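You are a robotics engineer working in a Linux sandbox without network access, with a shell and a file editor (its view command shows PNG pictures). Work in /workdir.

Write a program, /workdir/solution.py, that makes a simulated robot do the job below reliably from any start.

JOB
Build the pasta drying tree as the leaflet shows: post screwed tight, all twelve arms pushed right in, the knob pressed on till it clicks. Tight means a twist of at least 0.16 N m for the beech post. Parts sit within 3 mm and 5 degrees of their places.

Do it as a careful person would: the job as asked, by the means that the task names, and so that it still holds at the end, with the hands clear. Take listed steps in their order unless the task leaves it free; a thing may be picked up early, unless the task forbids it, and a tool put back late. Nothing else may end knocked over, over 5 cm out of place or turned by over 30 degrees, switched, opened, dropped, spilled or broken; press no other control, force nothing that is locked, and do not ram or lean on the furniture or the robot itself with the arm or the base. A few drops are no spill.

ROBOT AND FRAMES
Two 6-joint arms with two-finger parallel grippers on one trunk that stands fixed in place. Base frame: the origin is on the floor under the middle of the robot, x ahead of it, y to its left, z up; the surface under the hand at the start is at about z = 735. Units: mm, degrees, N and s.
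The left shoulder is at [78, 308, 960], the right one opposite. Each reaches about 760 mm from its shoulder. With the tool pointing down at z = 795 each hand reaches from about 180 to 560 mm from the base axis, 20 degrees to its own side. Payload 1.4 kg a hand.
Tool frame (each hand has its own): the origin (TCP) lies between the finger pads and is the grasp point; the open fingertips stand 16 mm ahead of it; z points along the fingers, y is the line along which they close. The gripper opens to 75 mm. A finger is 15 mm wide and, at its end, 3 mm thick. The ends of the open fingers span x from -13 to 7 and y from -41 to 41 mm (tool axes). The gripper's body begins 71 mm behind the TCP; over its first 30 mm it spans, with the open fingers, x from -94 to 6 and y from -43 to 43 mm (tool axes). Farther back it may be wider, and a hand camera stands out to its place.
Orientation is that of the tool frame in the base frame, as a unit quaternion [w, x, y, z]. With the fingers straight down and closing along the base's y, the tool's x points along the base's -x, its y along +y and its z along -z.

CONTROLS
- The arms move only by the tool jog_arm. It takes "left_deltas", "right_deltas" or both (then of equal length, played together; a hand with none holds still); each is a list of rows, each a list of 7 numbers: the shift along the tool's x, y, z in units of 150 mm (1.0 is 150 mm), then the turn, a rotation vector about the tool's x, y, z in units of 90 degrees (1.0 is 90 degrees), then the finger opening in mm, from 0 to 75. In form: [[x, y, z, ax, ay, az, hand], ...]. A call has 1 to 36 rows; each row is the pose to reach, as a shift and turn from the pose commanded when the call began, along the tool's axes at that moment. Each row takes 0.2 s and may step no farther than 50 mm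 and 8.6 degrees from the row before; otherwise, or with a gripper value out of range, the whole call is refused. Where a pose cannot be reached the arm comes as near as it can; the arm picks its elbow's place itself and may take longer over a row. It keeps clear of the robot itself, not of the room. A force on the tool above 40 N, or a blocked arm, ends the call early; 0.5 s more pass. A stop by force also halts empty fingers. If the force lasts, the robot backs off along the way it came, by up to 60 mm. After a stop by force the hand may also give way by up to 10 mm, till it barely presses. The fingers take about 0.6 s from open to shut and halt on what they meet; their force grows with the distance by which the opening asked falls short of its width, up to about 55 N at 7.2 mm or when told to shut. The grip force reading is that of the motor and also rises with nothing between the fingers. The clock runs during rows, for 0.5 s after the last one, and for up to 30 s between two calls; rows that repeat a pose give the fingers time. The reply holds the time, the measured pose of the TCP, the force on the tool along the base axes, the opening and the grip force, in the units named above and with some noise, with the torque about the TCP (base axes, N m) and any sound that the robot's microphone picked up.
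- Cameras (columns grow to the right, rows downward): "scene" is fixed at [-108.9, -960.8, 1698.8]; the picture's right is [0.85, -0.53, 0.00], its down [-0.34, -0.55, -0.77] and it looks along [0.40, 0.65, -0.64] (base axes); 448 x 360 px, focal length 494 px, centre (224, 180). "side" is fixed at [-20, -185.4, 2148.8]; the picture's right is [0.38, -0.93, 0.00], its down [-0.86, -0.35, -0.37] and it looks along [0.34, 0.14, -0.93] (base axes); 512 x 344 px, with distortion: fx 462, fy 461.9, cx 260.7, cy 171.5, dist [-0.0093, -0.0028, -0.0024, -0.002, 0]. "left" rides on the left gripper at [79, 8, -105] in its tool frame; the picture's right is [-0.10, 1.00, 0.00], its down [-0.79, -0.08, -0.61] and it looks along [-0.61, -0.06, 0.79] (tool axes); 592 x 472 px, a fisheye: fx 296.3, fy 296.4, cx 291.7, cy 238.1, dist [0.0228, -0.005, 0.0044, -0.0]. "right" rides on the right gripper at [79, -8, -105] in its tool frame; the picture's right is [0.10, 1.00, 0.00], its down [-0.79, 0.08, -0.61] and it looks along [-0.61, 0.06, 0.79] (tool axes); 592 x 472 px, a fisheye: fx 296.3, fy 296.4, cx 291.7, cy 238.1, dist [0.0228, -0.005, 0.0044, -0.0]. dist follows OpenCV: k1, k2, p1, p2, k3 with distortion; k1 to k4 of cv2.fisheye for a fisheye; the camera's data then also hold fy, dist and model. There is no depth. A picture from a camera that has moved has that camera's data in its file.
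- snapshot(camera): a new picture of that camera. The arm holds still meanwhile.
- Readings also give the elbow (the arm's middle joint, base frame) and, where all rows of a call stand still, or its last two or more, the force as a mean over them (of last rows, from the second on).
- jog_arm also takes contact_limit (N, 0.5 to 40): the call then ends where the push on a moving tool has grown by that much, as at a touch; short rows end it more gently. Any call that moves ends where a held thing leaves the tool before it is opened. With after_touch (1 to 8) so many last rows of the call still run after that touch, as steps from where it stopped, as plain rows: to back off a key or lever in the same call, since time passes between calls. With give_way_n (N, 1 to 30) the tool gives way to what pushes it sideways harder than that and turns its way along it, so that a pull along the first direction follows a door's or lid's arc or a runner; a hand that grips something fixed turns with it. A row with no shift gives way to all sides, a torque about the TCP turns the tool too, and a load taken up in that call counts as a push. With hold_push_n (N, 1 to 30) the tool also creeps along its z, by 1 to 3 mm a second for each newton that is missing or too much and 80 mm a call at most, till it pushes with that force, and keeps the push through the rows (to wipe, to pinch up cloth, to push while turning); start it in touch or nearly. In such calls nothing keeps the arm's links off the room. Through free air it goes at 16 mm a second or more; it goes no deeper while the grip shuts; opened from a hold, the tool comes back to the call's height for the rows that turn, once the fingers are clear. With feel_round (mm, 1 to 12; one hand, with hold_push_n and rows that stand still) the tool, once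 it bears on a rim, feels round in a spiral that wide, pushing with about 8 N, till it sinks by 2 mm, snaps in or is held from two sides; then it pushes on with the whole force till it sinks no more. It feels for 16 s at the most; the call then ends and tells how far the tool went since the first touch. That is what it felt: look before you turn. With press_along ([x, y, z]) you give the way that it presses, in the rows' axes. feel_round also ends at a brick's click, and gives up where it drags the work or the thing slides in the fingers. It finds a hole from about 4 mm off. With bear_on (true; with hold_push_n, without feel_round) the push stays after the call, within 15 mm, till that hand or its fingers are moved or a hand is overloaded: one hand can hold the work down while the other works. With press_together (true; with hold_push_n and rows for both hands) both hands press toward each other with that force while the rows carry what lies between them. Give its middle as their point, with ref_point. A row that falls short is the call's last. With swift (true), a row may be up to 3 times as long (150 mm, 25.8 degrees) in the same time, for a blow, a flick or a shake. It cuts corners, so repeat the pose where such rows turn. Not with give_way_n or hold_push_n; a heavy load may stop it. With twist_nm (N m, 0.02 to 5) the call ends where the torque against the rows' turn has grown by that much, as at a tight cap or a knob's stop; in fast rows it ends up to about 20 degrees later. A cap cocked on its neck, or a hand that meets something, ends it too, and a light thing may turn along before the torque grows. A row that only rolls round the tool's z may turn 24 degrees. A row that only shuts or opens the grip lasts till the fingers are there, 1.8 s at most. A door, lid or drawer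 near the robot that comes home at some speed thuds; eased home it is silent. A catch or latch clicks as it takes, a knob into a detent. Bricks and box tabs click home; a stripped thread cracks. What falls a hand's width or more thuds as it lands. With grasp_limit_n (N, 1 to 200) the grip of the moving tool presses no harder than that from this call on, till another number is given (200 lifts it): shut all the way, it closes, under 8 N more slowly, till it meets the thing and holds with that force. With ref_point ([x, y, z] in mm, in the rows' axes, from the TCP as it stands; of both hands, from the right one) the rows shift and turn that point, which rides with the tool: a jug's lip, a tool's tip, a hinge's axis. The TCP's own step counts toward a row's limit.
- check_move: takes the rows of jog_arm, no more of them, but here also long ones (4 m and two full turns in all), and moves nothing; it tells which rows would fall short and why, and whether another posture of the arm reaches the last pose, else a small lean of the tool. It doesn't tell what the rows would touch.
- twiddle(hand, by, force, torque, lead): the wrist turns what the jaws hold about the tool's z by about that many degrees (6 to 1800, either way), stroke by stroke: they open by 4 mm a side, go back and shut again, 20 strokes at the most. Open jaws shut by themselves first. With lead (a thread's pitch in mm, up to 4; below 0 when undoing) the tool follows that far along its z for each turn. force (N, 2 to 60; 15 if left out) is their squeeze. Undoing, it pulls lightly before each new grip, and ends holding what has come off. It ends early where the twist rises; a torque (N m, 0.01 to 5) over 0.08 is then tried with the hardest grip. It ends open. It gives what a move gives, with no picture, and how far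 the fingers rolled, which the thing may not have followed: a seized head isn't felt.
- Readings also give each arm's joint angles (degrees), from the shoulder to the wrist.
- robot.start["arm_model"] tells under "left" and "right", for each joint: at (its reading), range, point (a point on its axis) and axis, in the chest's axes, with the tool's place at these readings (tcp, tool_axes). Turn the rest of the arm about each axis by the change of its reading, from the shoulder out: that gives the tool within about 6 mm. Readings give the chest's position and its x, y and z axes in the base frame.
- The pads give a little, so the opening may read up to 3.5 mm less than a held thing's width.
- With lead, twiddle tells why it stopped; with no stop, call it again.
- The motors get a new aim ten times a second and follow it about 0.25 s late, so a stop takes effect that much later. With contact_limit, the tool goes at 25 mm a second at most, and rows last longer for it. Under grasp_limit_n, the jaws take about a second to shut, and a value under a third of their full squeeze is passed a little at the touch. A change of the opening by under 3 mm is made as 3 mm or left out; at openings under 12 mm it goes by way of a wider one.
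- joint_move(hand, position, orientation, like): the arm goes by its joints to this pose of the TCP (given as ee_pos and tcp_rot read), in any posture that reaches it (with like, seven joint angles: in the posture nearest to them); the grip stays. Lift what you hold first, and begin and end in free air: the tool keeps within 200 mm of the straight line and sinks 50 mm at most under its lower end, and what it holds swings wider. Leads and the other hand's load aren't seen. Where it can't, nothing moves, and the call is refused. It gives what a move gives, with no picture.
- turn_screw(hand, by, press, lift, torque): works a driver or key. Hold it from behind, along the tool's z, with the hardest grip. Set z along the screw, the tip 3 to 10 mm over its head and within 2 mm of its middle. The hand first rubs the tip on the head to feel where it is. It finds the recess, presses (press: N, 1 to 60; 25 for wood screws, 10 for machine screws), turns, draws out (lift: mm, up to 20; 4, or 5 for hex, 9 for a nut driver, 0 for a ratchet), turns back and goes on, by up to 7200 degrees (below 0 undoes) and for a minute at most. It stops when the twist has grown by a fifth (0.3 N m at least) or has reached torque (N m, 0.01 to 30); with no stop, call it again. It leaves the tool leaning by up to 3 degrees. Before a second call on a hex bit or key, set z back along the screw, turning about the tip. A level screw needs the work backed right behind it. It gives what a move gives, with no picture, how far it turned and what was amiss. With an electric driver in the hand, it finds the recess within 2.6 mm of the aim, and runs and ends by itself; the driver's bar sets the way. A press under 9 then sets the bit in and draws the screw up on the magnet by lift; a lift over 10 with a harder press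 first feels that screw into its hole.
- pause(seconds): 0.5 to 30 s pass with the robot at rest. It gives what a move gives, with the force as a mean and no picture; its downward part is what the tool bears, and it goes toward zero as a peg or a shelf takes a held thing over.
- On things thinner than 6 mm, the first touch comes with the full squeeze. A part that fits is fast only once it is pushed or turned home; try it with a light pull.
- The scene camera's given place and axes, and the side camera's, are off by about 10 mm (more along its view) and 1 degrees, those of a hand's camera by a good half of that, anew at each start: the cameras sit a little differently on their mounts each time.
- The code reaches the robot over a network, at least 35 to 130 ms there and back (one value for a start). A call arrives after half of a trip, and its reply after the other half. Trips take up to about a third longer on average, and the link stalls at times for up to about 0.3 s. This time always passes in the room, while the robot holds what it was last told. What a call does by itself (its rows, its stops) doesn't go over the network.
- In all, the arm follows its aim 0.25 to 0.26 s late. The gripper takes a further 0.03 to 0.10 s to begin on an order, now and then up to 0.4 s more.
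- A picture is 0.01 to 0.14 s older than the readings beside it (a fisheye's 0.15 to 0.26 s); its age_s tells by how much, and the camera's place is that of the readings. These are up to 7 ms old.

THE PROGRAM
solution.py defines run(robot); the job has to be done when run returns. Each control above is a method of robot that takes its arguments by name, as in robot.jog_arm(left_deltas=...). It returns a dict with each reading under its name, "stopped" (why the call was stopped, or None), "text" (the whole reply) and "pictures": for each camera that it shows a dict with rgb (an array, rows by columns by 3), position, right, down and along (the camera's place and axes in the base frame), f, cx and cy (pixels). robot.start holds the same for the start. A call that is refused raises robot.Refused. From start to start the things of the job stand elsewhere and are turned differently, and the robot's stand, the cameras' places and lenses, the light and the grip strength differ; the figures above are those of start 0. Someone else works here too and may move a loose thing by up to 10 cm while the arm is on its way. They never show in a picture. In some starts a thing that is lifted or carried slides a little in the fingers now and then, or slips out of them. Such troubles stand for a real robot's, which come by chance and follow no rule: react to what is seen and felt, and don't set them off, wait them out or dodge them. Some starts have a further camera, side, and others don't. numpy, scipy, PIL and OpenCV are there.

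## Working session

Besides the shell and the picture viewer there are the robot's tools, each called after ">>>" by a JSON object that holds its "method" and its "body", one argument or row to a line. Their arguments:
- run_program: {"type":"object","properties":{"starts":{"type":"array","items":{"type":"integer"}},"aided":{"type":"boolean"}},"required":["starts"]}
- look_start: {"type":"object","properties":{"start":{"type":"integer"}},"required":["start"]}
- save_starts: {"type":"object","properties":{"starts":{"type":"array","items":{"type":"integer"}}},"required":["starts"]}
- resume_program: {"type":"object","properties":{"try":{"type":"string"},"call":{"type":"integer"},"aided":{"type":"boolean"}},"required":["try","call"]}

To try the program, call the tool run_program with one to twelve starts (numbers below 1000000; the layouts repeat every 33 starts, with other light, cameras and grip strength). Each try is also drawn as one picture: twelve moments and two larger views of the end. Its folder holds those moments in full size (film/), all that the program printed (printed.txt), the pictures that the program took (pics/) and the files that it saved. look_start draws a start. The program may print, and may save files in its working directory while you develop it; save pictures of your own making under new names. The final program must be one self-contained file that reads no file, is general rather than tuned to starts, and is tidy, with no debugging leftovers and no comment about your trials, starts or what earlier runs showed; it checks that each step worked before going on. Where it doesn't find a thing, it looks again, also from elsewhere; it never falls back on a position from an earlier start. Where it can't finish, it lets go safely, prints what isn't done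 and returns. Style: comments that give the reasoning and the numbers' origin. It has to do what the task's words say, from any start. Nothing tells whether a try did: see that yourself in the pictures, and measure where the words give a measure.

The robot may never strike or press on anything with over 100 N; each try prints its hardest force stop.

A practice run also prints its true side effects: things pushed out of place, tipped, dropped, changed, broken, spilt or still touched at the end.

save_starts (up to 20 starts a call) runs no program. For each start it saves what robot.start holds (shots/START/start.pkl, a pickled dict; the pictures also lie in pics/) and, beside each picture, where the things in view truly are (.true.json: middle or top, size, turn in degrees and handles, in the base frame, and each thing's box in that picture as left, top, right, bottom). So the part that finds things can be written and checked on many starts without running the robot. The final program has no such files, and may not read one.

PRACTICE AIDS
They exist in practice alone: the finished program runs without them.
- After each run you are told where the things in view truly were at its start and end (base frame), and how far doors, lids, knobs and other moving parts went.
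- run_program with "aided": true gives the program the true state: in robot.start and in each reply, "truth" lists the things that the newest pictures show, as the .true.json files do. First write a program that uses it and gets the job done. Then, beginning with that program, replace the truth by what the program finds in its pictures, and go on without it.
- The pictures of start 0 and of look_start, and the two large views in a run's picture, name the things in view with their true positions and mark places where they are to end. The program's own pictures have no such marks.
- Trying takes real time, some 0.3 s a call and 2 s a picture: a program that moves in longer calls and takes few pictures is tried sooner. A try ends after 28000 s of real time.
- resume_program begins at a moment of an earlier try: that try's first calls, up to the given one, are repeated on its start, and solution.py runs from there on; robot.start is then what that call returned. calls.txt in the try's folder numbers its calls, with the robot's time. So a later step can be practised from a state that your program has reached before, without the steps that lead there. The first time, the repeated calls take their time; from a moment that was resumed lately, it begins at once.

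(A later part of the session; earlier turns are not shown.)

```bash
cd /workdir && cat src/p6_arms.py
```

```text
    # ---- the arms

    def hole(self, arm):
        """The level and half of the hole that this hand fills next."""
        return self.level, int(arm.side * (self.tree.pose @ hole_frame(self.level, 0))[1, 2] < 0)

    def mouth(self, arm):
        """The frame at the mouth of that hole: z out of it, x down.

        It is rolled, so that the fingers point forwards and the arm reaches.
        """
        return self.tree.pose @ hole_frame(*self.hole(arm)) @ frame(spin(2, -arm.side * ROLL[self.level]), POST_R * Z)

    def tip(self, arm, dowel):
        """Where a dowel's tip is in the frame of the hand's hole: z is below 0 inside."""
        return place(inv(self.mouth(arm)) @ dowel.world())

    def aim(self, arm, depth, aside=(0, 0)):
        """The tool's pose with its dowel so deep in the hole, and so far down and towards the robot."""
        return self.mouth(arm) @ frame(p=[aside[0], arm.side * aside[1], -depth]) @ inv(self.held(arm)[0].pose)

    def supply(self, arm):
        """The loose dowels that are left for a hand: those farthest to its side."""
        loose = [d for d in self.dowels if d.pose is not None and not d.holder and not d.fast]
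        return sorted(loose, key=lambda d: -arm.side * middle(d.pose)[1])[:len(HOLE_Z) - self.level]

    def choose_dowel(self, arm, own):
        """The dowel, its pose (origin at the end that goes in) and the grasp that suit a hand best."""
        best = (-np.inf, None)
        started = [d for d in self.dowels
                   if d.fast and d.pose is not None and not d.holder and norm(self.tip(arm, d)) < 25]
        for dowel in started or own:
            for pose in [dowel.pose] if started else [dowel.pose, dowel.pose @ END_FOR_END]:
                pose = along(pose[:3, 2], place(pose), self.mouth(arm)[:3, 0] if started else -Z)
                at = middle(pose)
                score = self.picking(arm, dowel, pose @ DOWEL_GRASPS)
                # Near the tree first, before its arms grow over them; strays before they are knocked about.
                score += (-np.arange(len(score)) - 12 * (np.arange(len(score)) % 2) - norm(at - self.spot) / 4
                          + 100 * (abs(at[2] - TABLE - RACK_H) > 7) - 60 * (arm.side * at[1] < 80))
                if score.max() > best[0]:
                    best = score.max(), (dowel, pose, DOWEL_GRASPS[score.argmax()])
        if not best[1] and (started or not own):
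            raise Mishap("an arm in its hole is out of reach" if started else "an arm is missing")
        return best[1]

    def relay(self, arm, own):
        """Lays a dowel in the open, where the robot's slab or the tree is not in the way of this hand."""
        own = sorted(own, key=lambda d: norm(middle(d.pose) - self.spot - 150 * arm.side * Y))
        dowel = own[self.random.integers(len(own)) if self.variety else 0]
        if self.held(self.other(arm)) and arm.side * middle(dowel.pose)[1] < 0:
            self.put_away(self.other(arm))
        dowel.pose = along(dowel.pose[:3, 2], place(dowel.pose), -Z)
        self.lay_down(dowel, rod_grasps([0], np.arange(30, 125, 15), (-15, 0, 15), [11], (0, 180)),
                      DOWEL_GRASPS[1:2], [arm])

    def fetch_dowels(self):
        """Gives each hand a dowel, held aslant near its outer end; both at once where they keep apart."""
        for _ in range(7):
            if all(map(self.held, self.arms)):
                return
            picks = {}
            for arm in [arm for arm in self.arms if not self.held(arm)]:
                own = [d for d in self.supply(arm) if all(d is not pick[0] for pick in picks.values())]
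                picks[arm] = self.choose_dowel(arm, own)
                if not picks[arm]:
                    self.relay(arm, own)
                    break
            else:
                alone = [arm for arm, (d, pose, _) in picks.items() if not d.fast and arm.side * middle(pose)[1] < 80]
                picks = {arm: picks[arm] for arm in alone[:1] or picks}
                for dowel, pose, _ in picks.values():
                    dowel.pose = pose
                self.take({arm: (dowel, grasp) for arm, (dowel, _, grasp) in picks.items()})
                self.lift([arm for arm, pick in picks.items() if not pick[0].fast])
                self.rest(*alone[:1])
        raise Mishap("no arm could be fetched")

    def inspect(self, arms):
        """Sees how the dowels sit in the fingers, out at the side, where no beech is behind them."""
        self.rest(*arms)
        for arm in arms:
            dowel, = self.held(arm)
            slant = between(dowel.pose[:3, 2], inv(DOWEL_GRASPS[0])[:3, 2])
            if not self.see_held(self.picture(arm), dowel) or slant > 20:
                self.passing = dowel
                raise Mishap(f"the arm sits badly in the {arm.name} hand")

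    def sight(self, arm):
        view, (fit,) = self.look(arm, self.tree)
        if (fit or 0) < 0.5:
            raise Mishap("the tree is not where it was")
        return view

    def line_up(self, arms):
        """Brings the dowels' tips to 12 mm before their holes; False if one may have slid on the way.

        Held low at first, they leave the holes in view.
        """
        self.travel({arm: arm.reading_for(self.aim(arm, -45, (3, 0))) for arm in arms})
        unmoved = [self.see_held(self.sight(arm), *self.held(arm), [0.4]) for arm in arms]
        self.glide({arm: self.aim(arm, -12) for arm in arms}, STEADY, relative=True)
        for arm in arms:
            self.sight(arm)
            dbg("tip", arm.name, self.tip(arm, self.held(arm)[0]), unmoved)  #D
        return all(unmoved)

    def bear(self, seats, forces):
        """Pushes tools at their poses with one force after the other; seats: {arm: (pose, way)}."""
        if any(norm(gap(arm.tool(), seat)) > 40 for arm, (seat, _) in seats.items()):
            raise Mishap("a hand is not where it has to push")
        self.play({arm: [(pushing(arm, arm.reading_for(seat), force * way), 0) for force in forces]
                   for arm, (seat, way) in seats.items()})

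    def seats(self, arms, depth):
        return {arm: (self.aim(arm, depth), -self.mouth(arm)[:3, 2]) for arm in arms}

    def depth(self, arm):
        return -self.tip(arm, self.held(arm)[0])[2]

    def advance(self, arms, depth, aside, pace=3):
        self.glide({arm: self.aim(arm, depth, aside) for arm in arms}, pace, relative=True)
        [dbg('tip', arm.name, self.tip(arm, self.held(arm)[0]), depth) for arm in arms]  #D

    def creep(self, arms, aside):
        """Takes the tips to just before their holes.

        Friction leaves a hand about 1 mm off, anew after each move; so it moves till it reads right.
        """
        for depth in (-8, -5, -4, -4, -4, -4, -4):
            self.advance(arms, depth, aside, GENTLE)
            arms = [arm for arm in arms if depth < -4
                    or norm(self.tip(arm, *self.held(arm))[:2] - aside * [1, arm.side]) > 0.7]

    def enter(self, arms, aside):
        """Slides the dowels into their holes in short steps, each aimed anew, so that they do not wedge.

        One that meets the post instead circles once, backed by the other, and is then drawn back.
        """
        def back_up():
            self.bear(self.seats([arm for arm in self.arms if self.held(arm)[0].fast], HOLE_DEPTH), [0, 3])

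        back_up()
        self.creep(arms, aside)
        dbg("crept")  #D
        self.advance(arms, 6, aside)
        for again in range(2):
            if again and arms:
                back_up()
                self.play(self.feel({arm: (self.aim(arm, self.depth(arm), aside), -self.mouth(arm)[:3, 2])
                                     for arm in arms}, 0, 5))
                [dbg('tip', arm.name, self.tip(arm, self.held(arm)[0]), 'felt') for arm in arms]  #D
            for reached, depth in ((1, 11), (4, 16)):
                self.advance([arm for arm in arms if self.depth(arm) > reached], depth, AGAINST_SAG / 2)
            for arm in arms:                    # by what yields, a blocked one reads up to 7 mm deep
                self.held(arm)[0].fast = self.depth(arm) > 10
            arms = [arm for arm in arms if not self.held(arm)[0].fast]
        dbg("entered")  #D
        self.glide({arm: self.aim(arm, -15) for arm in arms})

    def press_home(self):
        """Pushes both arms against the ends of their holes; False, and drawn back, if they do not end there.

        If the tree gives way, the sum of the depths still holds; what yields adds up to 8 mm to it.
        """
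        for _ in range(3):
            seats = self.seats(self.arms, HOLE_DEPTH)
            self.bear(seats, [4, 9, 14, 14, 14])
            depths = np.array([self.depth(arm) for arm in self.arms])
            dbg('pressed', depths)  #D
            self.bear(seats, [8, 3, 3])
            if depths.sum() > 2 * HOLE_DEPTH + 12:
                break
            if depths.sum() > 2 * HOLE_DEPTH and depths.min() > 12:
                return True
            self.play(self.feel(seats, 6, 3))
        for arm in self.arms:
            self.held(arm)[0].fast = False
        self.glide({arm: self.aim(arm, -40) for arm in self.arms})
        self.loosen(self.tree, flat(6, 3))
        return False

    def turn_tree(self):
        """Holding it by two arms, turns the tree on, so that the next holes face the hands.

        It turns clockwise, which can only tighten the post.
        """
        tree, centre = self.tree, place(self.tree.pose)
        angle = np.clip(wrap(self.facing(), 180) + HOLE_TURN - FACING, 0, 45)
        shift, moves = self.homeward(angle / 3), {}
        for arm in self.arms:
            path = paced(self.arc(arm, arm.tool(), centre, -angle, shift), STEADY)
            inward = unit((centre - place(chain(arm.side, path)[0])) * [1, 1, 0])
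            moves[arm] = [(q, 0) for q in pushing(arm, path, 5 * inward + 2.5 * np.cross(Z, inward))]
            moves[arm] += [(pushing(arm, path[-1], 5 * inward[-1]), 0)]
        self.play(moves)
        ends = [carry(self.held(arm)[0].world(), DOWEL_L * Z) for arm in self.arms]
        turn = azimuth(ends[0] - ends[1]) - azimuth(self.mouth(self.arms[0])[:3, 2])
        self.put(tree, frame(spin(2, turn) @ tree.pose[:3, :3], np.r_[np.mean(ends, 0)[:2], centre[2]]), flat(4, 3))

    def check_seated(self, arm, dowel):
        """Looks at a dowel that was let go: along it and, if the post is then behind it, from the side."""
        for again in range(2):
            if again:
                across = [(azimuth(dowel.pose[:3, 2]), 80)]
                self.travel({arm: self.viewpoint(arm, middle(dowel.pose), 130, across)}, 75)
            view, (fit,) = self.look(arm, self.tree)
            self.put(dowel, self.tree.pose @ in_hole(*self.hole(arm)), np.ones(6) / 2)
            self.loosen(dowel, [0, 0, 3, 1, 0, 0], dowel.pose)      # its hole lets it slide and swing
            fits = [fit or 0, self.see(view, dowel, doubt=False) or 0]
            dbg("left in", fits, self.tip(arm, dowel))  #D
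            if min(fits) > 0.5 and self.tip(arm, dowel)[2] < 4.5 - HOLE_DEPTH:
                return
        raise Mishap("an arm did not stay in its hole")

    def fit_level(self):
        """Both hands push an arm in from opposite sides, so that each backs the post for the other."""
        tree = self.tree
        self.fetch_dowels()
        dowels = {arm: self.held(arm)[0] for arm in self.arms}
        for again in range(5):
            outside = [arm for arm in self.arms if not dowels[arm].fast]
            if again:
                self.inspect(outside)
            if outside and (self.line_up(outside) or again):
                checkpoint(self, f"lined{self.level}")  #D
                # Later tries aim aside, lest one error repeat itself.
                self.enter(outside, AGAINST_SAG + 1.3 * (again > 1) * heading(90 * again)[:2])
            if all(dowel.fast for dowel in dowels.values()) and self.press_home():
                break
            self.loosen(tree, flat(2, 1.5))
        else:                                   # a fresh grasp tells best how it sits in the fingers
            self.passing = dowels[self.random.choice(outside or self.arms)]
            raise Mishap("an arm does not go right in")
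        if self.level + 1 < len(HOLE_Z):
            self.turn_tree()
            if not self.press_home():
                raise Mishap("an arm came out as the tree was turned")
        for arm in self.arms:
            self.let_go(arm, np.ones(6))
        self.loosen(tree, flat(2, 1.5))
        self.withdraw(*self.arms)
        for arm, dowel in dowels.items():
            self.check_seated(arm, dowel)
        for half, dowel in enumerate(dowels.values()):
            tree.frame += dowel.solids_at(in_hole(self.level, half))
            tree.holes.remove((self.level, half))
            self.dowels.remove(dowel)
            self.fitted.append(dowel)
            self.retire(dowel)
        self.level += 1
        dbg("level done", place(tree.pose), wrap(self.facing(), 180))  #D

    def measure_arms(self, views):
        """For each hole, how far its arm stands out; infinite where no arm is seen."""
        tree, whole = self.tree, self.tree.frame
        tree.frame = whole[len(self.fitted):]   # for these fits each arm counts as a thing of its own
        self.things += self.fitted
        for hole, dowel in zip(HOLES, self.fitted):
            self.put(dowel, tree.pose @ in_hole(*hole, HOLE_DEPTH - 2), np.ones(6) / 4)
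            self.loosen(dowel, [0, 0, 4, 2, 0.6, 0], dowel.pose)
        fits = self.review(views, tree, *self.fitted)[1:]
        self.retire(*self.fitted)
        tree.frame = whole
        return {hole: place(inv(tree.pose @ in_hole(*hole)) @ dowel.pose)[2] if fit > GONE else np.inf
                for hole, dowel, fit in zip(HOLES, self.fitted, fits)}

    def push_in(self, hole, force):
        """Pushes an arm's end with the side of the shut fingers, where the wrist is softest.

        The push rises a little: pressed down against its hole, the arm would wedge.
        """
        def pushers():
            end = self.tree.pose @ in_hole(*hole) @ END_FOR_END
            return (np.concatenate([end @ frame(spin(2, np.arange(-75, 76, 15))) @ inv(face) for face in PUSH_FACES]),
                    unit(end[:3, 2] + 0.2 * Z))

        tools, way = pushers()
        scores = np.array([np.minimum(*(self.ease(arm, shifted(tools, -back * way), [], 0) for back in (10, 35)))
                           - 10 * tools[:, 2, 2] for arm in self.arms])
        dbg("push", hole, scores.max(1), scores.argmax(1))  #D
        if scores.max() == -np.inf:
            return
        arm, best = self.arms[scores.max(1).argmax()], scores.max(0).argmax()
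        self.rest(self.other(arm))
        self.travel({arm: arm.reading_for(shifted(tools[best], -35 * way))}, 0)
        self.sight(arm)
        tools, way = pushers()
        path = paced(self.line(arm, tools[best]), GENTLE)
        push = [pushing(arm, path[-1], part * force * way) for part in (0.3, 0.6, 1, 1, 1, 0.5)]
        self.play({arm: [(q, 0) for q in [*path, *push, *path[::-2]]]})

    def check_arms(self):
        """The arms sit loosely and may creep out as the tree is handled, so they are looked over again."""
        self.checks -= 1
        out = self.measure_arms(self.survey())
        dbg("arms out", np.array(list(out.values())).round(1))  #D
        self.proud = {hole: by for hole, by in out.items() if by > PROUD}
        self.checks *= bool(self.proud)
        for hole, by in self.proud.items():
            if self.checks and by < HOLE_DEPTH:     # the first push is below the 3.7 N that tip the tree
                self.push_in(hole, CHECKS + 2 - self.checks)

    # ---- the knob

    def fetch_knob(self, targets):
        """The more upright the hand, the less its wrist gives under the push."""
        if self.knob.pose[2, 2] < 0.9:
            self.park_knob()
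        for pitches in ((18, 24), (32, 39, 46)):
            plan = self.plan(self.knob, knob_grasps(AROUND, pitches), targets, np.zeros(len(targets)))
            if plan:
                self.take({plan[0]: (self.knob, plan[1])})
                return self.lift([plan[0]])
        raise Mishap("the knob is out of reach")

    def click_on(self, arm, seat):
        """Feels the knob onto the spigot and presses ever harder till it clicks; False if it does not."""
        home, self.heard = {arm: (shifted(seat, -SPIGOT_H * Z), -Z)}, ""
        self.play(self.feel({arm: (shifted(seat, -2 * Z), -Z)}, 4, 3.5))
        dbg("felt", place(inv(self.tree.pose) @ self.knob.world()))  #D
        if place(inv(self.tree.pose) @ self.knob.world())[2] > POST_H + SPIGOT_H - 3:
            self.glide({arm: shifted(seat, 15 * Z)})
            return False
        for force in (12, 19, 26, 32, 38, 44):  # beyond that the wrist is wound up as far as it goes
            self.bear(home, [force - 4, force, force, force])
            dbg("force", force, place(inv(self.tree.pose) @ self.knob.world()))  #D
            if self.heard or self.stopped:
                break
        self.bear(home, [] if self.stopped else np.linspace(force, 2, 5)[1:])
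        return "snap" in self.heard or "click" in self.heard or self.holds(arm)

    def press_knob(self):
        knob, tree = self.knob, self.tree
        targets = frame(spin(2, AROUND), carry(tree.pose, (POST_H + SPIGOT_H + 20) * Z))
        if not knob.holder:
            self.fetch_knob(targets)
        arm, helper = knob.holder, self.other(knob.holder)
        self.rest(helper)
        tools = targets @ inv(knob.pose)
        score = self.ease(arm, tools, [], knob.width + SPARE, (0, HOVER)) + leeway(arm.rough_reading_for(tools))
        self.travel({arm: arm.reading_for(tools[score.argmax()])})
        if not any(self.click_on(arm, self.centre_over(arm, tree, POST_H + SPIGOT_H)) for _ in range(3)):
            raise Mishap("the knob does not click on")
        self.let_go(arm, [1, 1, 2, 1, 1, 1], tree.pose @ frame(p=POST_H * Z))
        self.withdraw(arm)
        self.loosen(tree, flat(1, 1))
        self.look(helper, tree)
        self.check(helper, knob, "did not stay on")
        dbg("knob on", place(inv(tree.pose) @ knob.world()))  #D
        tree.frame += knob.solids_at(frame(p=POST_H * Z))
        self.retire(knob)
        self.capped, self.checks = True, CHECKS

    # ---- the whole

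    def erect_post(self):
        if not self.post.holder:
            self.park_knob()
            self.fetch_post()
        self.mount_post()

    def steps_left(self):
        """The leaflet's order: the post, the arms from the lowest level up, the knob."""
        askew = self.tight and self.level == 0 and abs(wrap(self.facing() - FACING, 180)) > 35
        steps = [(self.tree is None, self.erect_post, "the post is not on the foot"),
                 (not self.tight or askew, self.screw_post, "the post is not tight and turned to the hands"),
                 (self.level < len(HOLE_Z), self.fit_level, f"{2 * (len(HOLE_Z) - self.level)} arms are not in"),
                 (self.checks, self.check_arms, "the arms were not looked over"),
                 (not self.capped, self.press_knob, "the knob is not on")]
        return [(step, lack) for due, step, lack in steps if due]

    def recover(self, giving_up=False):
        """Frees the hands from the foot and what is lost; what they still carry they keep, if it is needed."""
        for arm in self.arms:
            for thing in self.held(arm):
                now, thing.fast = thing.world(), thing is self.foot
                if arm.width < 0.6 * thing.width:
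                    thing.pose = thing.holder = None
                    arm.load = 0.0
                elif thing.fast:
                    self.let_go(arm, [3, 3, 2, 1, 1, 2])
                elif self.clearance(arm, arm.read[None])[0] < 12:   # out of its hole, or else up
                    at_post = self.tree and norm(place(now - self.tree.pose)[:2]) < POST_R + 20
                    self.glide({arm: shifted(arm.tool(), 35 * (now[:3, 2] if at_post else Z))})
        self.withdraw(*(arm for arm in self.arms if not self.held(arm) and self.clearance(arm, arm.read[None])[0] < 30))
        for arm in self.arms:
            if self.held(arm) and (giving_up or self.held(arm)[0] is self.passing):
                self.put_away(arm)
            self.rest(arm)
        self.passing = None

    def attempt(self, *actions):
        """Does one thing after the other; False, and a word on why, where one of them fails."""
        try:
            for action in actions:
                action()
            return True
        except Exception as trouble:            # a refused call or a failed fit is a mishap like any other
            print(f"Trouble: {trouble}.")
            dbg("MISHAP", _tb.format_exc()[-520:])  #D
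            return False

    def next_step(self):
        checkpoint(self, f"{self.steps_left()[0][0].__name__}{self.level}")  #D
        self.steps_left()[0][0]()

    def finish(self):
        """Works through the steps. After a mishap the hands are freed and everything is looked for anew."""
        before, failures, mishaps = [self.survey], 0, 0
        while self.steps_left() and failures < TRIES_A_STEP and mishaps < MISHAPS:
            if self.attempt(*before, self.next_step):
                before, failures = [], 0
            else:
                before, failures, mishaps = [self.recover, self.survey], failures + 1, mishaps + 1
                if mishaps > 8: return  #D
            self.variety, self.shyness = 0.8 * max(0, failures - 1), self.shyness / 1.5
        any(self.attempt(lambda: self.recover(giving_up=True)) for _ in range(3))
        lacks = [lack for _, lack in self.steps_left()]
        lacks += [f"an arm of level {level + 1} is not seen to be right in" for level, _ in self.proud]
        print("Not done: " + "; ".join(lacks) + "." if lacks else "The tree is built.")


def run(robot):
    Job(robot).finish()
```

```bash
cd /workdir && cat src/p1_base.py src/p3_motion.py
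```

```text
"""Builds the pasta drying tree: post onto the foot, twelve arms level by level, then the knob.

The arms' readings are off by several degrees, so everything is measured with the hand cameras.
One Kalman filter holds the errors of both arms and the poses of the parts; each picture updates
it through the outlines of the parts' known shapes. Moves are planned in true space and turned
into the readings that get there. Units: mm, degrees, N.
"""
from collections import namedtuple

import cv2
import numpy as np
from scipy.spatial.distance import cdist
from scipy.spatial.transform import Rotation

# Sizes of the kit, as the hand cameras measure them.
TABLE = 735.0                                   # height of the table top (task text)
FOOT_R, FOOT_RIM, FOOT_H = 75.0, 20.0, 24.0     # its top rises a little from the rim inwards
STUD_R, STUD_H = 4.0, 11.0
POST_R, POST_H, SPIGOT_R, SPIGOT_H = 22.0, 240.0, 5.0, 10.0
HOLE_Z = 100.0 + 24.0 * np.arange(6)            # six levels of two opposite holes ...
HOLE_TURN = 30.0                                # ... each turned this much from the one below
HOLE_DEPTH = 18.0
THREAD_PITCH = 3.0
DOWEL_R, DOWEL_L = 6.0, 150.0
RACK_PITCH, RACK_H = 38.0, 22.0                 # the arms lie half sunk in their racks
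BALL_R, BALL_Z, COLLAR_R, COLLAR_H = 16.0, 29.0, 15.0, 12.0
BEVEL = 1.5                                     # all rims are chamfered

X, Y, Z = np.eye(3)
RAD = np.pi / 180


class Mishap(Exception):
    """A step did not work; the message says how."""


# ---------------------------------------------------------------- geometry

def norm(v):
    return np.linalg.norm(v, axis=-1)


def unit(v):
    v = np.asarray(v, float)
    return v / (norm(v)[..., None] + 1e-12)


def dot(a, b):
    return (a * b).sum(-1)


def wrap(angle, period=360.0):
    return (angle + period / 2) % period - period / 2


def ramp(value, zero, one):
    return np.clip((value - zero) / (one - zero), 0, 1)


def heading(angle):
    """Level unit vector(s) at this azimuth."""
    a = np.asarray(angle) * RAD
    return np.stack([np.cos(a), np.sin(a), 0 * a], -1)


def azimuth(v):
    return np.arctan2(v[..., 1], v[..., 0]) / RAD


def between(a, b):
    return np.arccos(np.clip(dot(unit(a), unit(b)), -1, 1)) / RAD


def spin(axis, angle):
    """Rotation matrices about coordinate axis 0, 1 or 2."""
    a = np.asarray(angle, float) * RAD
    i, j = (axis + 1) % 3, (axis + 2) % 3
    R = np.zeros(a.shape + (3, 3))
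    R[..., axis, axis] = 1
    R[..., i, i] = R[..., j, j] = np.cos(a)
    R[..., j, i], R[..., i, j] = np.sin(a), -np.sin(a)
    return R


def rot(vector):
    return cv2.Rodrigues(np.asarray(vector, float) * RAD)[0]


def rotvec(R):
    return Rotation.from_matrix(R).as_rotvec() / RAD


def frame(R=np.eye(3), p=(0, 0, 0)):
    R, p = np.asarray(R, float), np.asarray(p, float)
    T = np.zeros(np.broadcast_shapes(R.shape[:-2], p.shape[:-1]) + (4, 4))
    T[..., :3, :3], T[..., :3, 3], T[..., 3, 3] = R, p, 1
    return T


def along(z, p=(0, 0, 0), x=Z):
    """Frame at p with this z axis, its x axis as near to x as can be."""
    z = unit(z)
    y = np.cross(z, x)
    y = unit(y if norm(y) > 1e-3 else np.cross(z, np.roll(x, 1)))
    return frame(np.column_stack([np.cross(y, z), y, z]), p)


def place(T):
    return T[..., :3, 3]


def inv(T):
    return np.linalg.inv(T)


def carry(T, points):
    return np.asarray(points) @ np.swapaxes(T[..., :3, :3], -1, -2) + (
        place(T) if T.ndim == 2 else place(T)[..., None, :])


def shifted(T, by):
    return frame(T[..., :3, :3], place(T) + by)


def nudged(T, twist):
    """T shifted by twist[:3] and turned about its own origin by twist[3:]."""
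    return frame(rot(twist[3:6]) @ T[:3, :3], place(T) + twist[:3])


def swung(T, centre, vector):
    """T turned about a point."""
    return frame(rot(vector), centre) @ shifted(T, -np.asarray(centre))


def gap(A, B):
    """The twist that nudges A to B."""
    return np.r_[place(B) - place(A), rotvec(B[:3, :3] @ A[:3, :3].T)]


def to_segment(points, a, b):
    t = np.clip((points - a) @ (b - a) / (dot(b - a, b - a) + 1e-9), 0, 1)
    return norm(points - a - t[..., None] * (b - a))


# ---------------------------------------------------------------- arm model

# Link sizes and joint ranges from robot.start["arm_model"]; the two arms are mirror images.
SHOULDER = np.array([60.0, 300.0, 960.0])       # on the first (upright) axis, level with the second
SHOULDER_OUT, UPPER_ARM, WRIST_LINK = 20.0, 264.0, 74.0
FOREARM = np.array([245.0, 0.0, 60.0])
WRIST = np.array([-44.0, 0.0, -166.3])          # where the last two axes cross, in the tool frame
LOWEST = np.array([-148.0, -88, 2, -88, 2, -118])
HIGHEST = np.array([173.0, 118, 175, 88, 178, 118])
TOOL_DOWN = np.diag([-1.0, 1, -1])


def chain(side, q):
    """Tool pose, a point on each joint axis and the axes; side is +1 (left) or -1 (right)."""
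    q = np.asarray(q, float)
    yaw = spin(2, -side * q[..., 0])
    upper, fore, link = (yaw @ spin(1, a) for a in
                         (q[..., 1], q[..., 1] + q[..., 2] - 90, q[..., 1:4].sum(-1) - 180))
    hand = link @ spin(0, side * (q[..., 4] - 90))
    R = hand @ spin(2, side * q[..., 5]) @ TOOL_DOWN
    base = SHOULDER * [1, side, 1] + 0 * yaw[..., 0]
    shoulder = base + SHOULDER_OUT * yaw[..., 0]
    elbow = shoulder + UPPER_ARM * upper[..., 2]
    knuckle = elbow + fore @ FOREARM
    wrist = knuckle - WRIST_LINK * link[..., 2]
    points = np.stack([base, shoulder, elbow, knuckle, wrist, wrist], -2)
    axes = np.stack([-side * yaw[..., 2]] + 3 * [yaw[..., 1]]
                    + [side * link[..., 0], side * hand[..., 2]], -2)
    return frame(R, wrist - R @ WRIST), points, axes


def joints_for(side, T):
    """Inverse of chain. Out of reach, the elbow angle comes out far beyond its range."""
    wrist = place(T) + T[..., :3, :3] @ WRIST - SHOULDER * [1, side, 1]
    yaw = azimuth(wrist)
    M = spin(2, -yaw) @ T[..., :3, :3] @ TOOL_DOWN
    pitch = np.arctan2(M[..., 0, 2], M[..., 2, 2])
    out = norm(wrist[..., :2]) - SHOULDER_OUT + WRIST_LINK * np.sin(pitch)
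    up = wrist[..., 2] + WRIST_LINK * np.cos(pitch)
    fore = norm(FOREARM)
    cosine = (out ** 2 + up ** 2 - UPPER_ARM ** 2 - fore ** 2) / (2 * UPPER_ARM * fore)
    bend = np.arccos(np.clip(cosine, -1, 1))
    lean = np.arctan2(out, up) - np.arctan2(fore * np.sin(bend), UPPER_ARM + fore * np.cos(bend))
    j2, j3 = lean / RAD, (bend + np.arctan2(FOREARM[2], FOREARM[0])) / RAD
    return np.stack([-side * yaw, j2, np.where(cosine > 1, -90, j3), wrap(pitch / RAD + 180 - j2 - j3),
                     90 - side * np.arcsin(np.clip(M[..., 1, 2], -1, 1)) / RAD,
                     side * np.arctan2(M[..., 1, 0], M[..., 1, 1]) / RAD], -1)


def leeway(q):
    """Degrees left to the nearest joint stop. The elbow is straight at 14, so it counts from 20."""
    return np.minimum(np.minimum(q - LOWEST, HIGHEST - q).min(-1), q[..., 2] - 20)


def weight_torques(tool, points, axes, load=0.0):
    """Gravity's torque (N m) at the joints, from rough link masses and a load in kg."""
    masses = [(1.3, points[1:3].mean(0), 2), (1.0, points[2:4].mean(0), 3),
              (0.45, 0.3 * points[3] + 0.7 * points[4], 4), (0.4, points[5], 5),
              (0.7, carry(tool, [-35, 0, -85]), 6), (load, place(tool), 5)]
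    return sum(dot(axes, np.cross(at - points, -9.81e-3 * kg * Z)) * (np.arange(6) < carried_by)
               for kg, at, carried_by in masses)


# ---------------------------------------------------------------- moving

# The hand without its fingers, as balls (x, y, z, radius) in the tool frame.
BODY_BALLS = np.array([[x, y, -92, 22] for x in (-15, -44, -73) for y in (-23, 23)]
                      + [[-88, y, z, 8] for y in (-37, 0, 37) for z in (-77, -94)]
                      + [[-44, 0, -128, 44], [-44, 0, -166, 48], [79, 0, -105, 20], [52, 0, -118, 14],
                         [22, 0, -130, 16]])
LINK_RADII = np.array([39, 48, 48, 40, 40])     # round the wrist's motor, the link behind it and the forearm
SIGHT_BALLS = np.array([[55, 0, -50, 3], [35, 0, 0, 3]])  # the camera's view of what lies before the fingers
# Where check_move finds the robot itself: the slab that carries the arms, and round each upper arm.
SLAB_MIDDLE, SLAB_HALF, UPPER_ARM_R = 832 * Z, np.array([178.0, 443, 35]), 58.0
CLUTTER_H = 13.0                                # the post's holder, the only low thing not tracked
LEAFLET_H = 290.0
TRAVEL, BRISK, STEADY, GENTLE = 70.0, 40.0, 20.0, 6.0   # mm a row of 0.2 s; a degree counts as 5 mm
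GIVE = np.array([0.17, 0.15, 0.33, 3.0, 3.6, 5.7])      # degrees per N m, from each joint's lag under load


def pointing(azimuth_, pitch, roll=0.0):
    """Tool axes for fingers that point down, raised by pitch towards this azimuth."""
    return spin(2, azimuth_) @ spin(1, -np.asarray(pitch)) @ TOOL_DOWN @ spin(2, roll)


def backed(T, by):
    return T @ frame(p=-np.multiply.outer(by, Z))


def combinations(*values):
    return [v.ravel() for v in np.meshgrid(*values, indexing="ij")]


def cell_of(points):
    index = np.rint((points[..., :2] - GRID[0, 0, :2]) / CELL).astype(int)
    return tuple(np.moveaxis(np.clip(index, 0, np.array(GRID.shape[:2]) - 1), -1, 0))


def distance_to(cells):
    return CELL * cv2.distanceTransform(np.uint8(~cells), cv2.DIST_L2, 5)


def paced(path, pace):
    """Rows along a dense joint path, each of at most pace, easing in and out."""
    tools = chain(1, path)[0]
    steps = np.maximum(norm(np.diff(place(tools), axis=0)), 5 * np.maximum(
        norm(rotvec(tools[1:, :3, :3] @ np.swapaxes(tools[:-1, :3, :3], 1, 2))),
        1.2 * abs(np.diff(path, axis=0)).max(1)))
    run = np.r_[0, np.cumsum(steps + 1e-6)]
    count = int(np.ceil(run[-1] / pace + (1.4 if pace > GENTLE else 0)))
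    sizes = np.minimum(np.minimum(np.arange(1, count + 1) * 0.55, np.arange(count, 0, -1) * 0.45), 1)
    at = run[-1] * (np.cumsum(sizes) / sizes.sum() if pace > GENTLE else np.arange(1, count + 1) / count)
    return np.column_stack([np.interp(at, run, joint) for joint in path.T])


def through(stations, count=16):
    return np.vstack([np.linspace(a, b, count) for a, b in zip(stations, stations[1:])])


def pushing(arm, path, force):
    """The joint path told so far beyond itself that the tool, held to it, exerts this force."""
    tool, points, axes = chain(arm.side, path)
    return path + GIVE * dot(axes, np.cross(place(tool)[..., None, :] - points,
                                            np.asarray(force)[..., None, :])) / 1000


class Rig(Tracker):
    """The robot's two arms among the things: moves in true space, and pictures."""

    def __init__(self, robot):
        super().__init__()
        self.robot = robot
        self.clutter = self.leaflet = np.full(GRID.shape[:2], 1e3)     # distances seen from above
        self.variety = 0.0                      # grows after mishaps, so that plans do not repeat
        self.shyness = 0.0                      # mm more room, after a hand or wrist has met something
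        self.stopped, self.heard, self.leant = None, "", False
        self.note(robot.start)
        for arm in self.arms:
            arm.told = arm.read

    def other(self, arm):
        return self.arms[arm is self.arms[0]]

    def held(self, arm):
        return [t for t in self.things if t.holder is arm]

    def note(self, reply):
        for arm in self.arms:
            if arm.name + "_ee_pos" in reply:
                w, x, y, z = reply[arm.name + "_tcp_rot"]
                arm.heed(frame(Rotation.from_quat([x, y, z, w]).as_matrix(), reply[arm.name + "_ee_pos"]))
                arm.width = reply[arm.name + "_gripper_width"]
                arm.force, arm.torque = (np.array(reply[arm.name + k]) for k in ("_force", "_wrist_torque"))
        return reply

    # ---- room

    def hand_balls(self, arm, width=None, load=True):
        """Balls in the tool frame that cover the hand and what it holds."""
        hand = [finger_balls(max(arm.grip, arm.width) if width is None else width), BODY_BALLS]
        for thing in self.held(arm) if load else []:
            for _, a, b, r in thing.solids_at(thing.pose):
                run = np.linspace(a, b, 2 + int(norm(b - a) / 15))
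                inset = np.clip(np.minimum(norm(run - a), norm(run - b)), 0.7 * r, r) if norm(b - a) else r
                hand.append(np.c_[run, inset * np.ones(len(run))])
        return np.vstack(hand)

    @staticmethod
    def true_balls(arm, q, hand, rough=False):
        """Centres and radii of the hand's balls and of some along the forearm, for each joint pose."""
        tool, points, axes = chain(arm.side, q + (arm.error[OFFSET] if rough else arm.bend(q.mean(0))))
        links = [points[:, 4] + 58 * arm.side * axes[:, 4]]
        links += [points[:, 3] + t * (points[:, k] - points[:, 3]) for k, t in ((4, 0.5), (2, 0), (2, 0.25), (2, 0.5))]
        centres = np.concatenate([carry(tool, hand[:, :3]), np.stack(links, 1)], 1)
        return carry(arm.base(), centres), np.r_[hand[:, 3], LINK_RADII]

    @staticmethod
    def own_room(arm, q, hand):
        """The hand's distance to the robot itself, by the readings, as the robot judges it.

        The wrist also stays 100 mm ahead of the first axis, where a pose has only one posture.
        """
        tool, points, _ = chain(arm.side, q)
        hand = np.vstack([hand, SIGHT_BALLS])
        centres = carry(tool, hand[:, :3])
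        outside = abs(centres - SLAB_MIDDLE) - SLAB_HALF
        slab = norm(np.maximum(outside, 0)) + np.minimum(outside.max(-1), 0)
        way, off = unit(points[:, 2:3] - points[:, 1:2]), centres - points[:, 1:2]
        link = norm(off - np.clip(dot(off, way), -90, UPPER_ARM)[..., None] * way) - UPPER_ARM_R
        ahead = dot(points[:, 4] - points[:, 0], heading(-arm.side * q[:, 0]))
        return np.minimum((np.minimum(slab, link) - hand[:, 3]).min(1), ahead - 100)

    def clearance(self, arm, q, without=(), width=None, load=True, partner=None, rough=False):
        """For each joint pose, the least distance to the table, the things and the robot.

        The other arm counts at the joint poses given as partner, else where it is.
        """
        hand, other = self.hand_balls(arm, width, load), self.other(arm)
        centres, radii = self.true_balls(arm, q, hand, rough)
        height, cells = centres[..., 2] - TABLE, cell_of(centres)
        room = np.minimum.reduce([height, np.maximum(self.clutter[cells], height - CLUTTER_H),
                                  np.maximum(self.leaflet[cells], height - LEAFLET_H)])
        low, high = centres.min((0, 1)) - 110, centres.max((0, 1)) + 110
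        # Behind the fingers, an error of 2 degrees makes 4 mm.
        doubt = (4 + self.shyness) * np.r_[hand[:, 2] < -70, LINK_RADII > 0]
        for _, a, b, r in self.solids(list(without) + self.held(arm), frames=True):
            if (np.maximum(a, b) + r < low).any() or (np.minimum(a, b) - r > high).any():
                continue
            length, off = norm(b - a), centres - a
            if length:
                run = off @ unit(b - a)
                side = np.sqrt(np.maximum(np.einsum("...i,...i", off, off) - run ** 2, 0)) - r
                end = abs(run - length / 2) - length / 2
                distance = np.where(np.minimum(side, end) > 0, np.hypot(side, end), np.maximum(side, end))
            else:
                distance = norm(off) - r
            room = np.minimum(room, distance - doubt)
        for theirs in [other.told] if partner is None else partner:
            middles, sizes = self.true_balls(other, theirs[None], self.hand_balls(other, load=False))
            # The robot keeps a wide berth between one arm's links and anything of the other.
            links = [np.arange(len(r)) >= len(r) - len(LINK_RADII) for r in (radii, sizes)]
            apart = cdist(centres.reshape(-1, 3), middles[0]).reshape(room.shape + (-1,)) - sizes
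            room = np.minimum(room, (apart - np.where(np.logical_or.outer(*links), 42, 10)).min(-1))
        return np.minimum((room - radii).min(1), self.own_room(arm, q, hand))

    def ease(self, arm, tools, without, width, backs=(0,)):
        """How comfortably an empty hand takes these poses, also backed off; -inf where it cannot."""
        q = np.array([arm.rough_reading_for(backed(tools, by)) for by in backs])
        slack = leeway(q).min(0)
        score, good = np.full(slack.shape, -np.inf), slack > 4
        if good.any():
            room = np.min([self.clearance(arm, at[good], without, width, False, (), True) for at in q], 0)
            score[good] = np.where(room > -1, np.minimum(slack[good], 20) + 4 * np.minimum(room, 6), -np.inf)
        return score + self.variety * self.random.normal(size=score.shape)

    def route(self, arm, goal, berth):
        """A clear joint path: straight if it can be, else by the nearest of many random stations."""
        start = arm.told
        ends = self.clearance(arm, np.array([start, goal]))
        spread = np.array([18, 16, 18, 25, 20, 25])
        tries = [[start, goal]]
        for size in np.linspace(0.3, 2, 300):
            t = np.sort(self.random.beta(0.7, 0.7, (1 + len(tries) % 3, 1)), 0)
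            lean = spread * self.random.normal(size=(len(t), 6)) - [4, 12, 8, 0, 0, 0]
            stations = start + t * (goal - start) + size * (0.15 + 3.4 * t * (1 - t)) * lean
            tries.append([start, *np.clip(stations, LOWEST + [4, 4, 22, 4, 15, 4], HIGHEST - [4, 4, 4, 4, 15, 4]), goal])
        best = (-np.inf, None)
        for stations in tries:
            path = through(stations, 40 // (len(stations) - 1))
            # The berth is for cut corners and lag; near the ends only what they have is asked.
            run = np.r_[0, np.cumsum(norm(np.diff(path, axis=0)))]
            wanted = np.minimum(berth, np.minimum(ends[0] + run / 2, ends[1] + (run[-1] - run) / 2) - 2)
            spare = (self.clearance(arm, path) - wanted).min()
            if spare >= 0:
                return path
            best = max(best, (spare, path), key=lambda found: found[0])
        dbg("route short by", best[0], ends)  #D
        if best[0] < 8 - berth:
            raise Mishap(f"no clear way for the {arm.name} arm")
        return best[1]

    def arc(self, arm, begin, centre, angle, shift=(0, 0, 0)):
        """The joint path of the true tool from a pose round an upright axis."""
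        return np.array([arm.reading_for(shifted(swung(begin, centre, t * angle * Z), t * np.asarray(shift)))
                         for t in np.linspace(0, 1, 2 + int(abs(angle) / 5))])

    def line(self, arm, goal, start=None, relative=False):
        """The joint path of a straight move of the true tool.

        With relative, the way from the measured pose is added to the told one, so that whatever
        friction and load hold the arm back by stays allowed for.
        """
        first = arm.q if relative else arm.told if start is None else start
        begin = arm.tool(first)
        twist = gap(begin, goal)
        count = 2 + int(max(norm(twist[:3]) / 25, norm(twist[3:]) / 10))
        path = np.array([arm.reading_for(nudged(begin, t * twist)) for t in np.linspace(0, 1, count)])
        return path + (arm.told - arm.q if relative else 0)

    def within_reach(self, arm, path, width=None):
        """A joint path, cut short where it nears a joint's stop or the robot itself."""
        path = through(path, 4)
        room = np.minimum(leeway(path) - 1, self.own_room(arm, path, self.hand_balls(arm, width)))
        return path[:np.argmax(np.r_[room, -np.inf] < min(0, room[0] - 2))]

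    # ---- calls

    def play(self, moves, **options):
        """Runs rows of joint readings with their openings, {arm: [(q, grip), ...]}; False if cut short."""
        moves = {arm: rows for arm, rows in moves.items() if rows}
        for arm, rows in moves.items():
            if leeway(np.array([q for q, _ in rows])).min() < -20:     # a hard push is told up to so far beyond
                raise Mishap(f"the {arm.name} arm does not reach")
        length, done = max(map(len, moves.values()), default=0), 0
        moves = {arm: rows + rows[-1:] * (length - len(rows)) for arm, rows in moves.items()}
        while done < length:
            deltas, count, swift = {}, min(36, length - done), False
            for arm, rows in moves.items():
                tools = chain(arm.side, [arm.told] + [q for q, _ in rows[done:done + count]])[0]
                local = inv(tools[0]) @ tools[1:]
                turns, steps = rotvec(local[:, :3, :3]), inv(tools[:-1]) @ tools[1:]
                count = min(count, 1 + np.argmax(np.r_[norm(turns)[:-1] > 150, True]))
                swift |= norm(place(steps)).max() > 49 or norm(rotvec(steps[:, :3, :3])).max() > 8.4
                deltas[arm] = np.c_[place(local) / 150, turns / 90, [g for _, g in rows[done:done + len(local)]]]
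            reply = self.note(self.robot.jog_arm(
                **{arm.name + "_deltas": rows[:count].tolist() for arm, rows in deltas.items()},
                **options, **({"swift": True} if swift else {})))
            done += count
            self.stopped, self.leant = reply["stopped"], any("leant on" in key for key in reply)
            self.heard += str(reply.get("heard") or "")
            cut = self.stopped or any("out of reach" in key or "as far as" in key for key in reply)
            for arm, rows in moves.items():
                arm.told, arm.grip = rows[done - 1]
            for arm in self.arms if cut else []:    # both are then commanded to where they were
                arm.told, arm.trust = arm.read, 0
            dbg_play(self, moves, reply, count, options)  #D
            for arm in self.arms:
                if self.held(arm) and arm.width < 0.6 * self.held(arm)[0].width:
                    raise Mishap(f"the {self.held(arm)[0].name} slipped out of the {arm.name} hand")
            if cut:
                return False
        return True

    def catch_up(self, arms):
        """After a stop the commanded pose is only roughly known; readings in free air tell it anew."""
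        for arm in arms:
            if not arm.load:
                arm.trust += 1
                arm.told = arm.told + (arm.read - arm.told) / arm.trust

    @staticmethod
    def rows(arm, path, pace, grip=None):
        return [(q, arm.grip if grip is None else grip) for q in paced(path, pace)]

    def still(self, arm, count=1, grip=None):
        return [(arm.told, arm.grip if grip is None else grip)] * count

    def travel(self, goals, grip=None, berth=20):
        """Takes arms to joint readings by clear ways, empty hands with this opening.

        Where the robot finds a way too near itself, the arms go one at a time and wider.
        """
        moves = {arm: self.rows(arm, self.route(arm, q, berth), TRAVEL, None if self.held(arm) else grip)
                 for arm, q in goals.items()}
        if self.play({arm: rows + rows[-1:] for arm, rows in moves.items()}):
            return self.catch_up(goals)
        if self.stopped or berth > 40:
            raise Mishap("an arm was stopped on its way")
        for arm, q in goals.items():
            self.travel({arm: q}, grip, berth + 20)

    def glide(self, goals, pace=STEADY, relative=False, grip=None, **options):
        """Straight moves to true tool poses."""
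        moves = {arm: self.rows(arm, self.line(arm, T, relative=relative), pace, grip)
                 for arm, T in goals.items()}
        return self.play({arm: rows + rows[-1:] for arm, rows in moves.items()}, **options)

    def settle(self, goals, within=0.7):
        """Small moves till the measured poses are the wanted ones, whatever friction holds back."""
        for _ in range(3):
            off = {arm: gap(arm.tool(), T) for arm, T in goals.items()}
            late = {arm: T for arm, T in goals.items()      # friction reads up to 10 N; more is a touch
                    if norm(off[arm] * [1, 1, 1, 1.5, 1.5, 1.5]) > within and norm(arm.force) < 10}
            if not late or not self.glide(late, GENTLE, relative=True):
                break

    def squeeze(self, openings, **options):
        """Opens or shuts the fingers; such a row lasts till they are there."""
        self.play({arm: self.still(arm, 2, grip) for arm, grip in openings.items()}, **options)

    def picture(self, arm):
        view = View(arm, self.robot.snapshot(camera=arm.name)["pictures"][arm.name])
        self.drift(arm, view.q)
        return view

    def look(self, arm, *things):
        """A picture, and how well each of these things fits it. Only the first may have moved far."""
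        view = self.picture(arm)
        return view, [self.see(view, thing, doubt=thing is things[0]) for thing in things]

    def viewpoint(self, arm, target, back, unlike=(), partner=None):
        """Joint readings that point the hand at a target from a free side, across these azimuths."""
        turn, pitch, roll = combinations(np.arange(-180, 180, 15), (25, 40, 55, 70), (0, -40, 40, -80, 80))
        tools = backed(frame(pointing(turn, pitch, roll), target), back)
        q = arm.rough_reading_for(tools)
        cost = (norm(q - arm.told) / 12 + abs(roll) / 8 + abs(pitch - 50) / 3 + 2 * np.maximum(0, 15 - leeway(q))
                + sum(weight * np.cos((turn - angle) * RAD) ** 6 for angle, weight in unlike))
        good = np.flatnonzero(leeway(q) > 5)
        room = self.clearance(arm, q[good], width=75, partner=partner) if len(good) else np.zeros(1)
        if room.max() < 12:
            raise Mishap(f"no place for the {arm.name} camera")
        best = good[np.argmin(cost[good] + np.where(room > 12, np.maximum(0, 35 - room), np.inf))]
        dbg("viewpoint", turn[best], pitch[best], roll[best], cost[best], unlike)  #D
        return arm.reading_for(tools[best])
```

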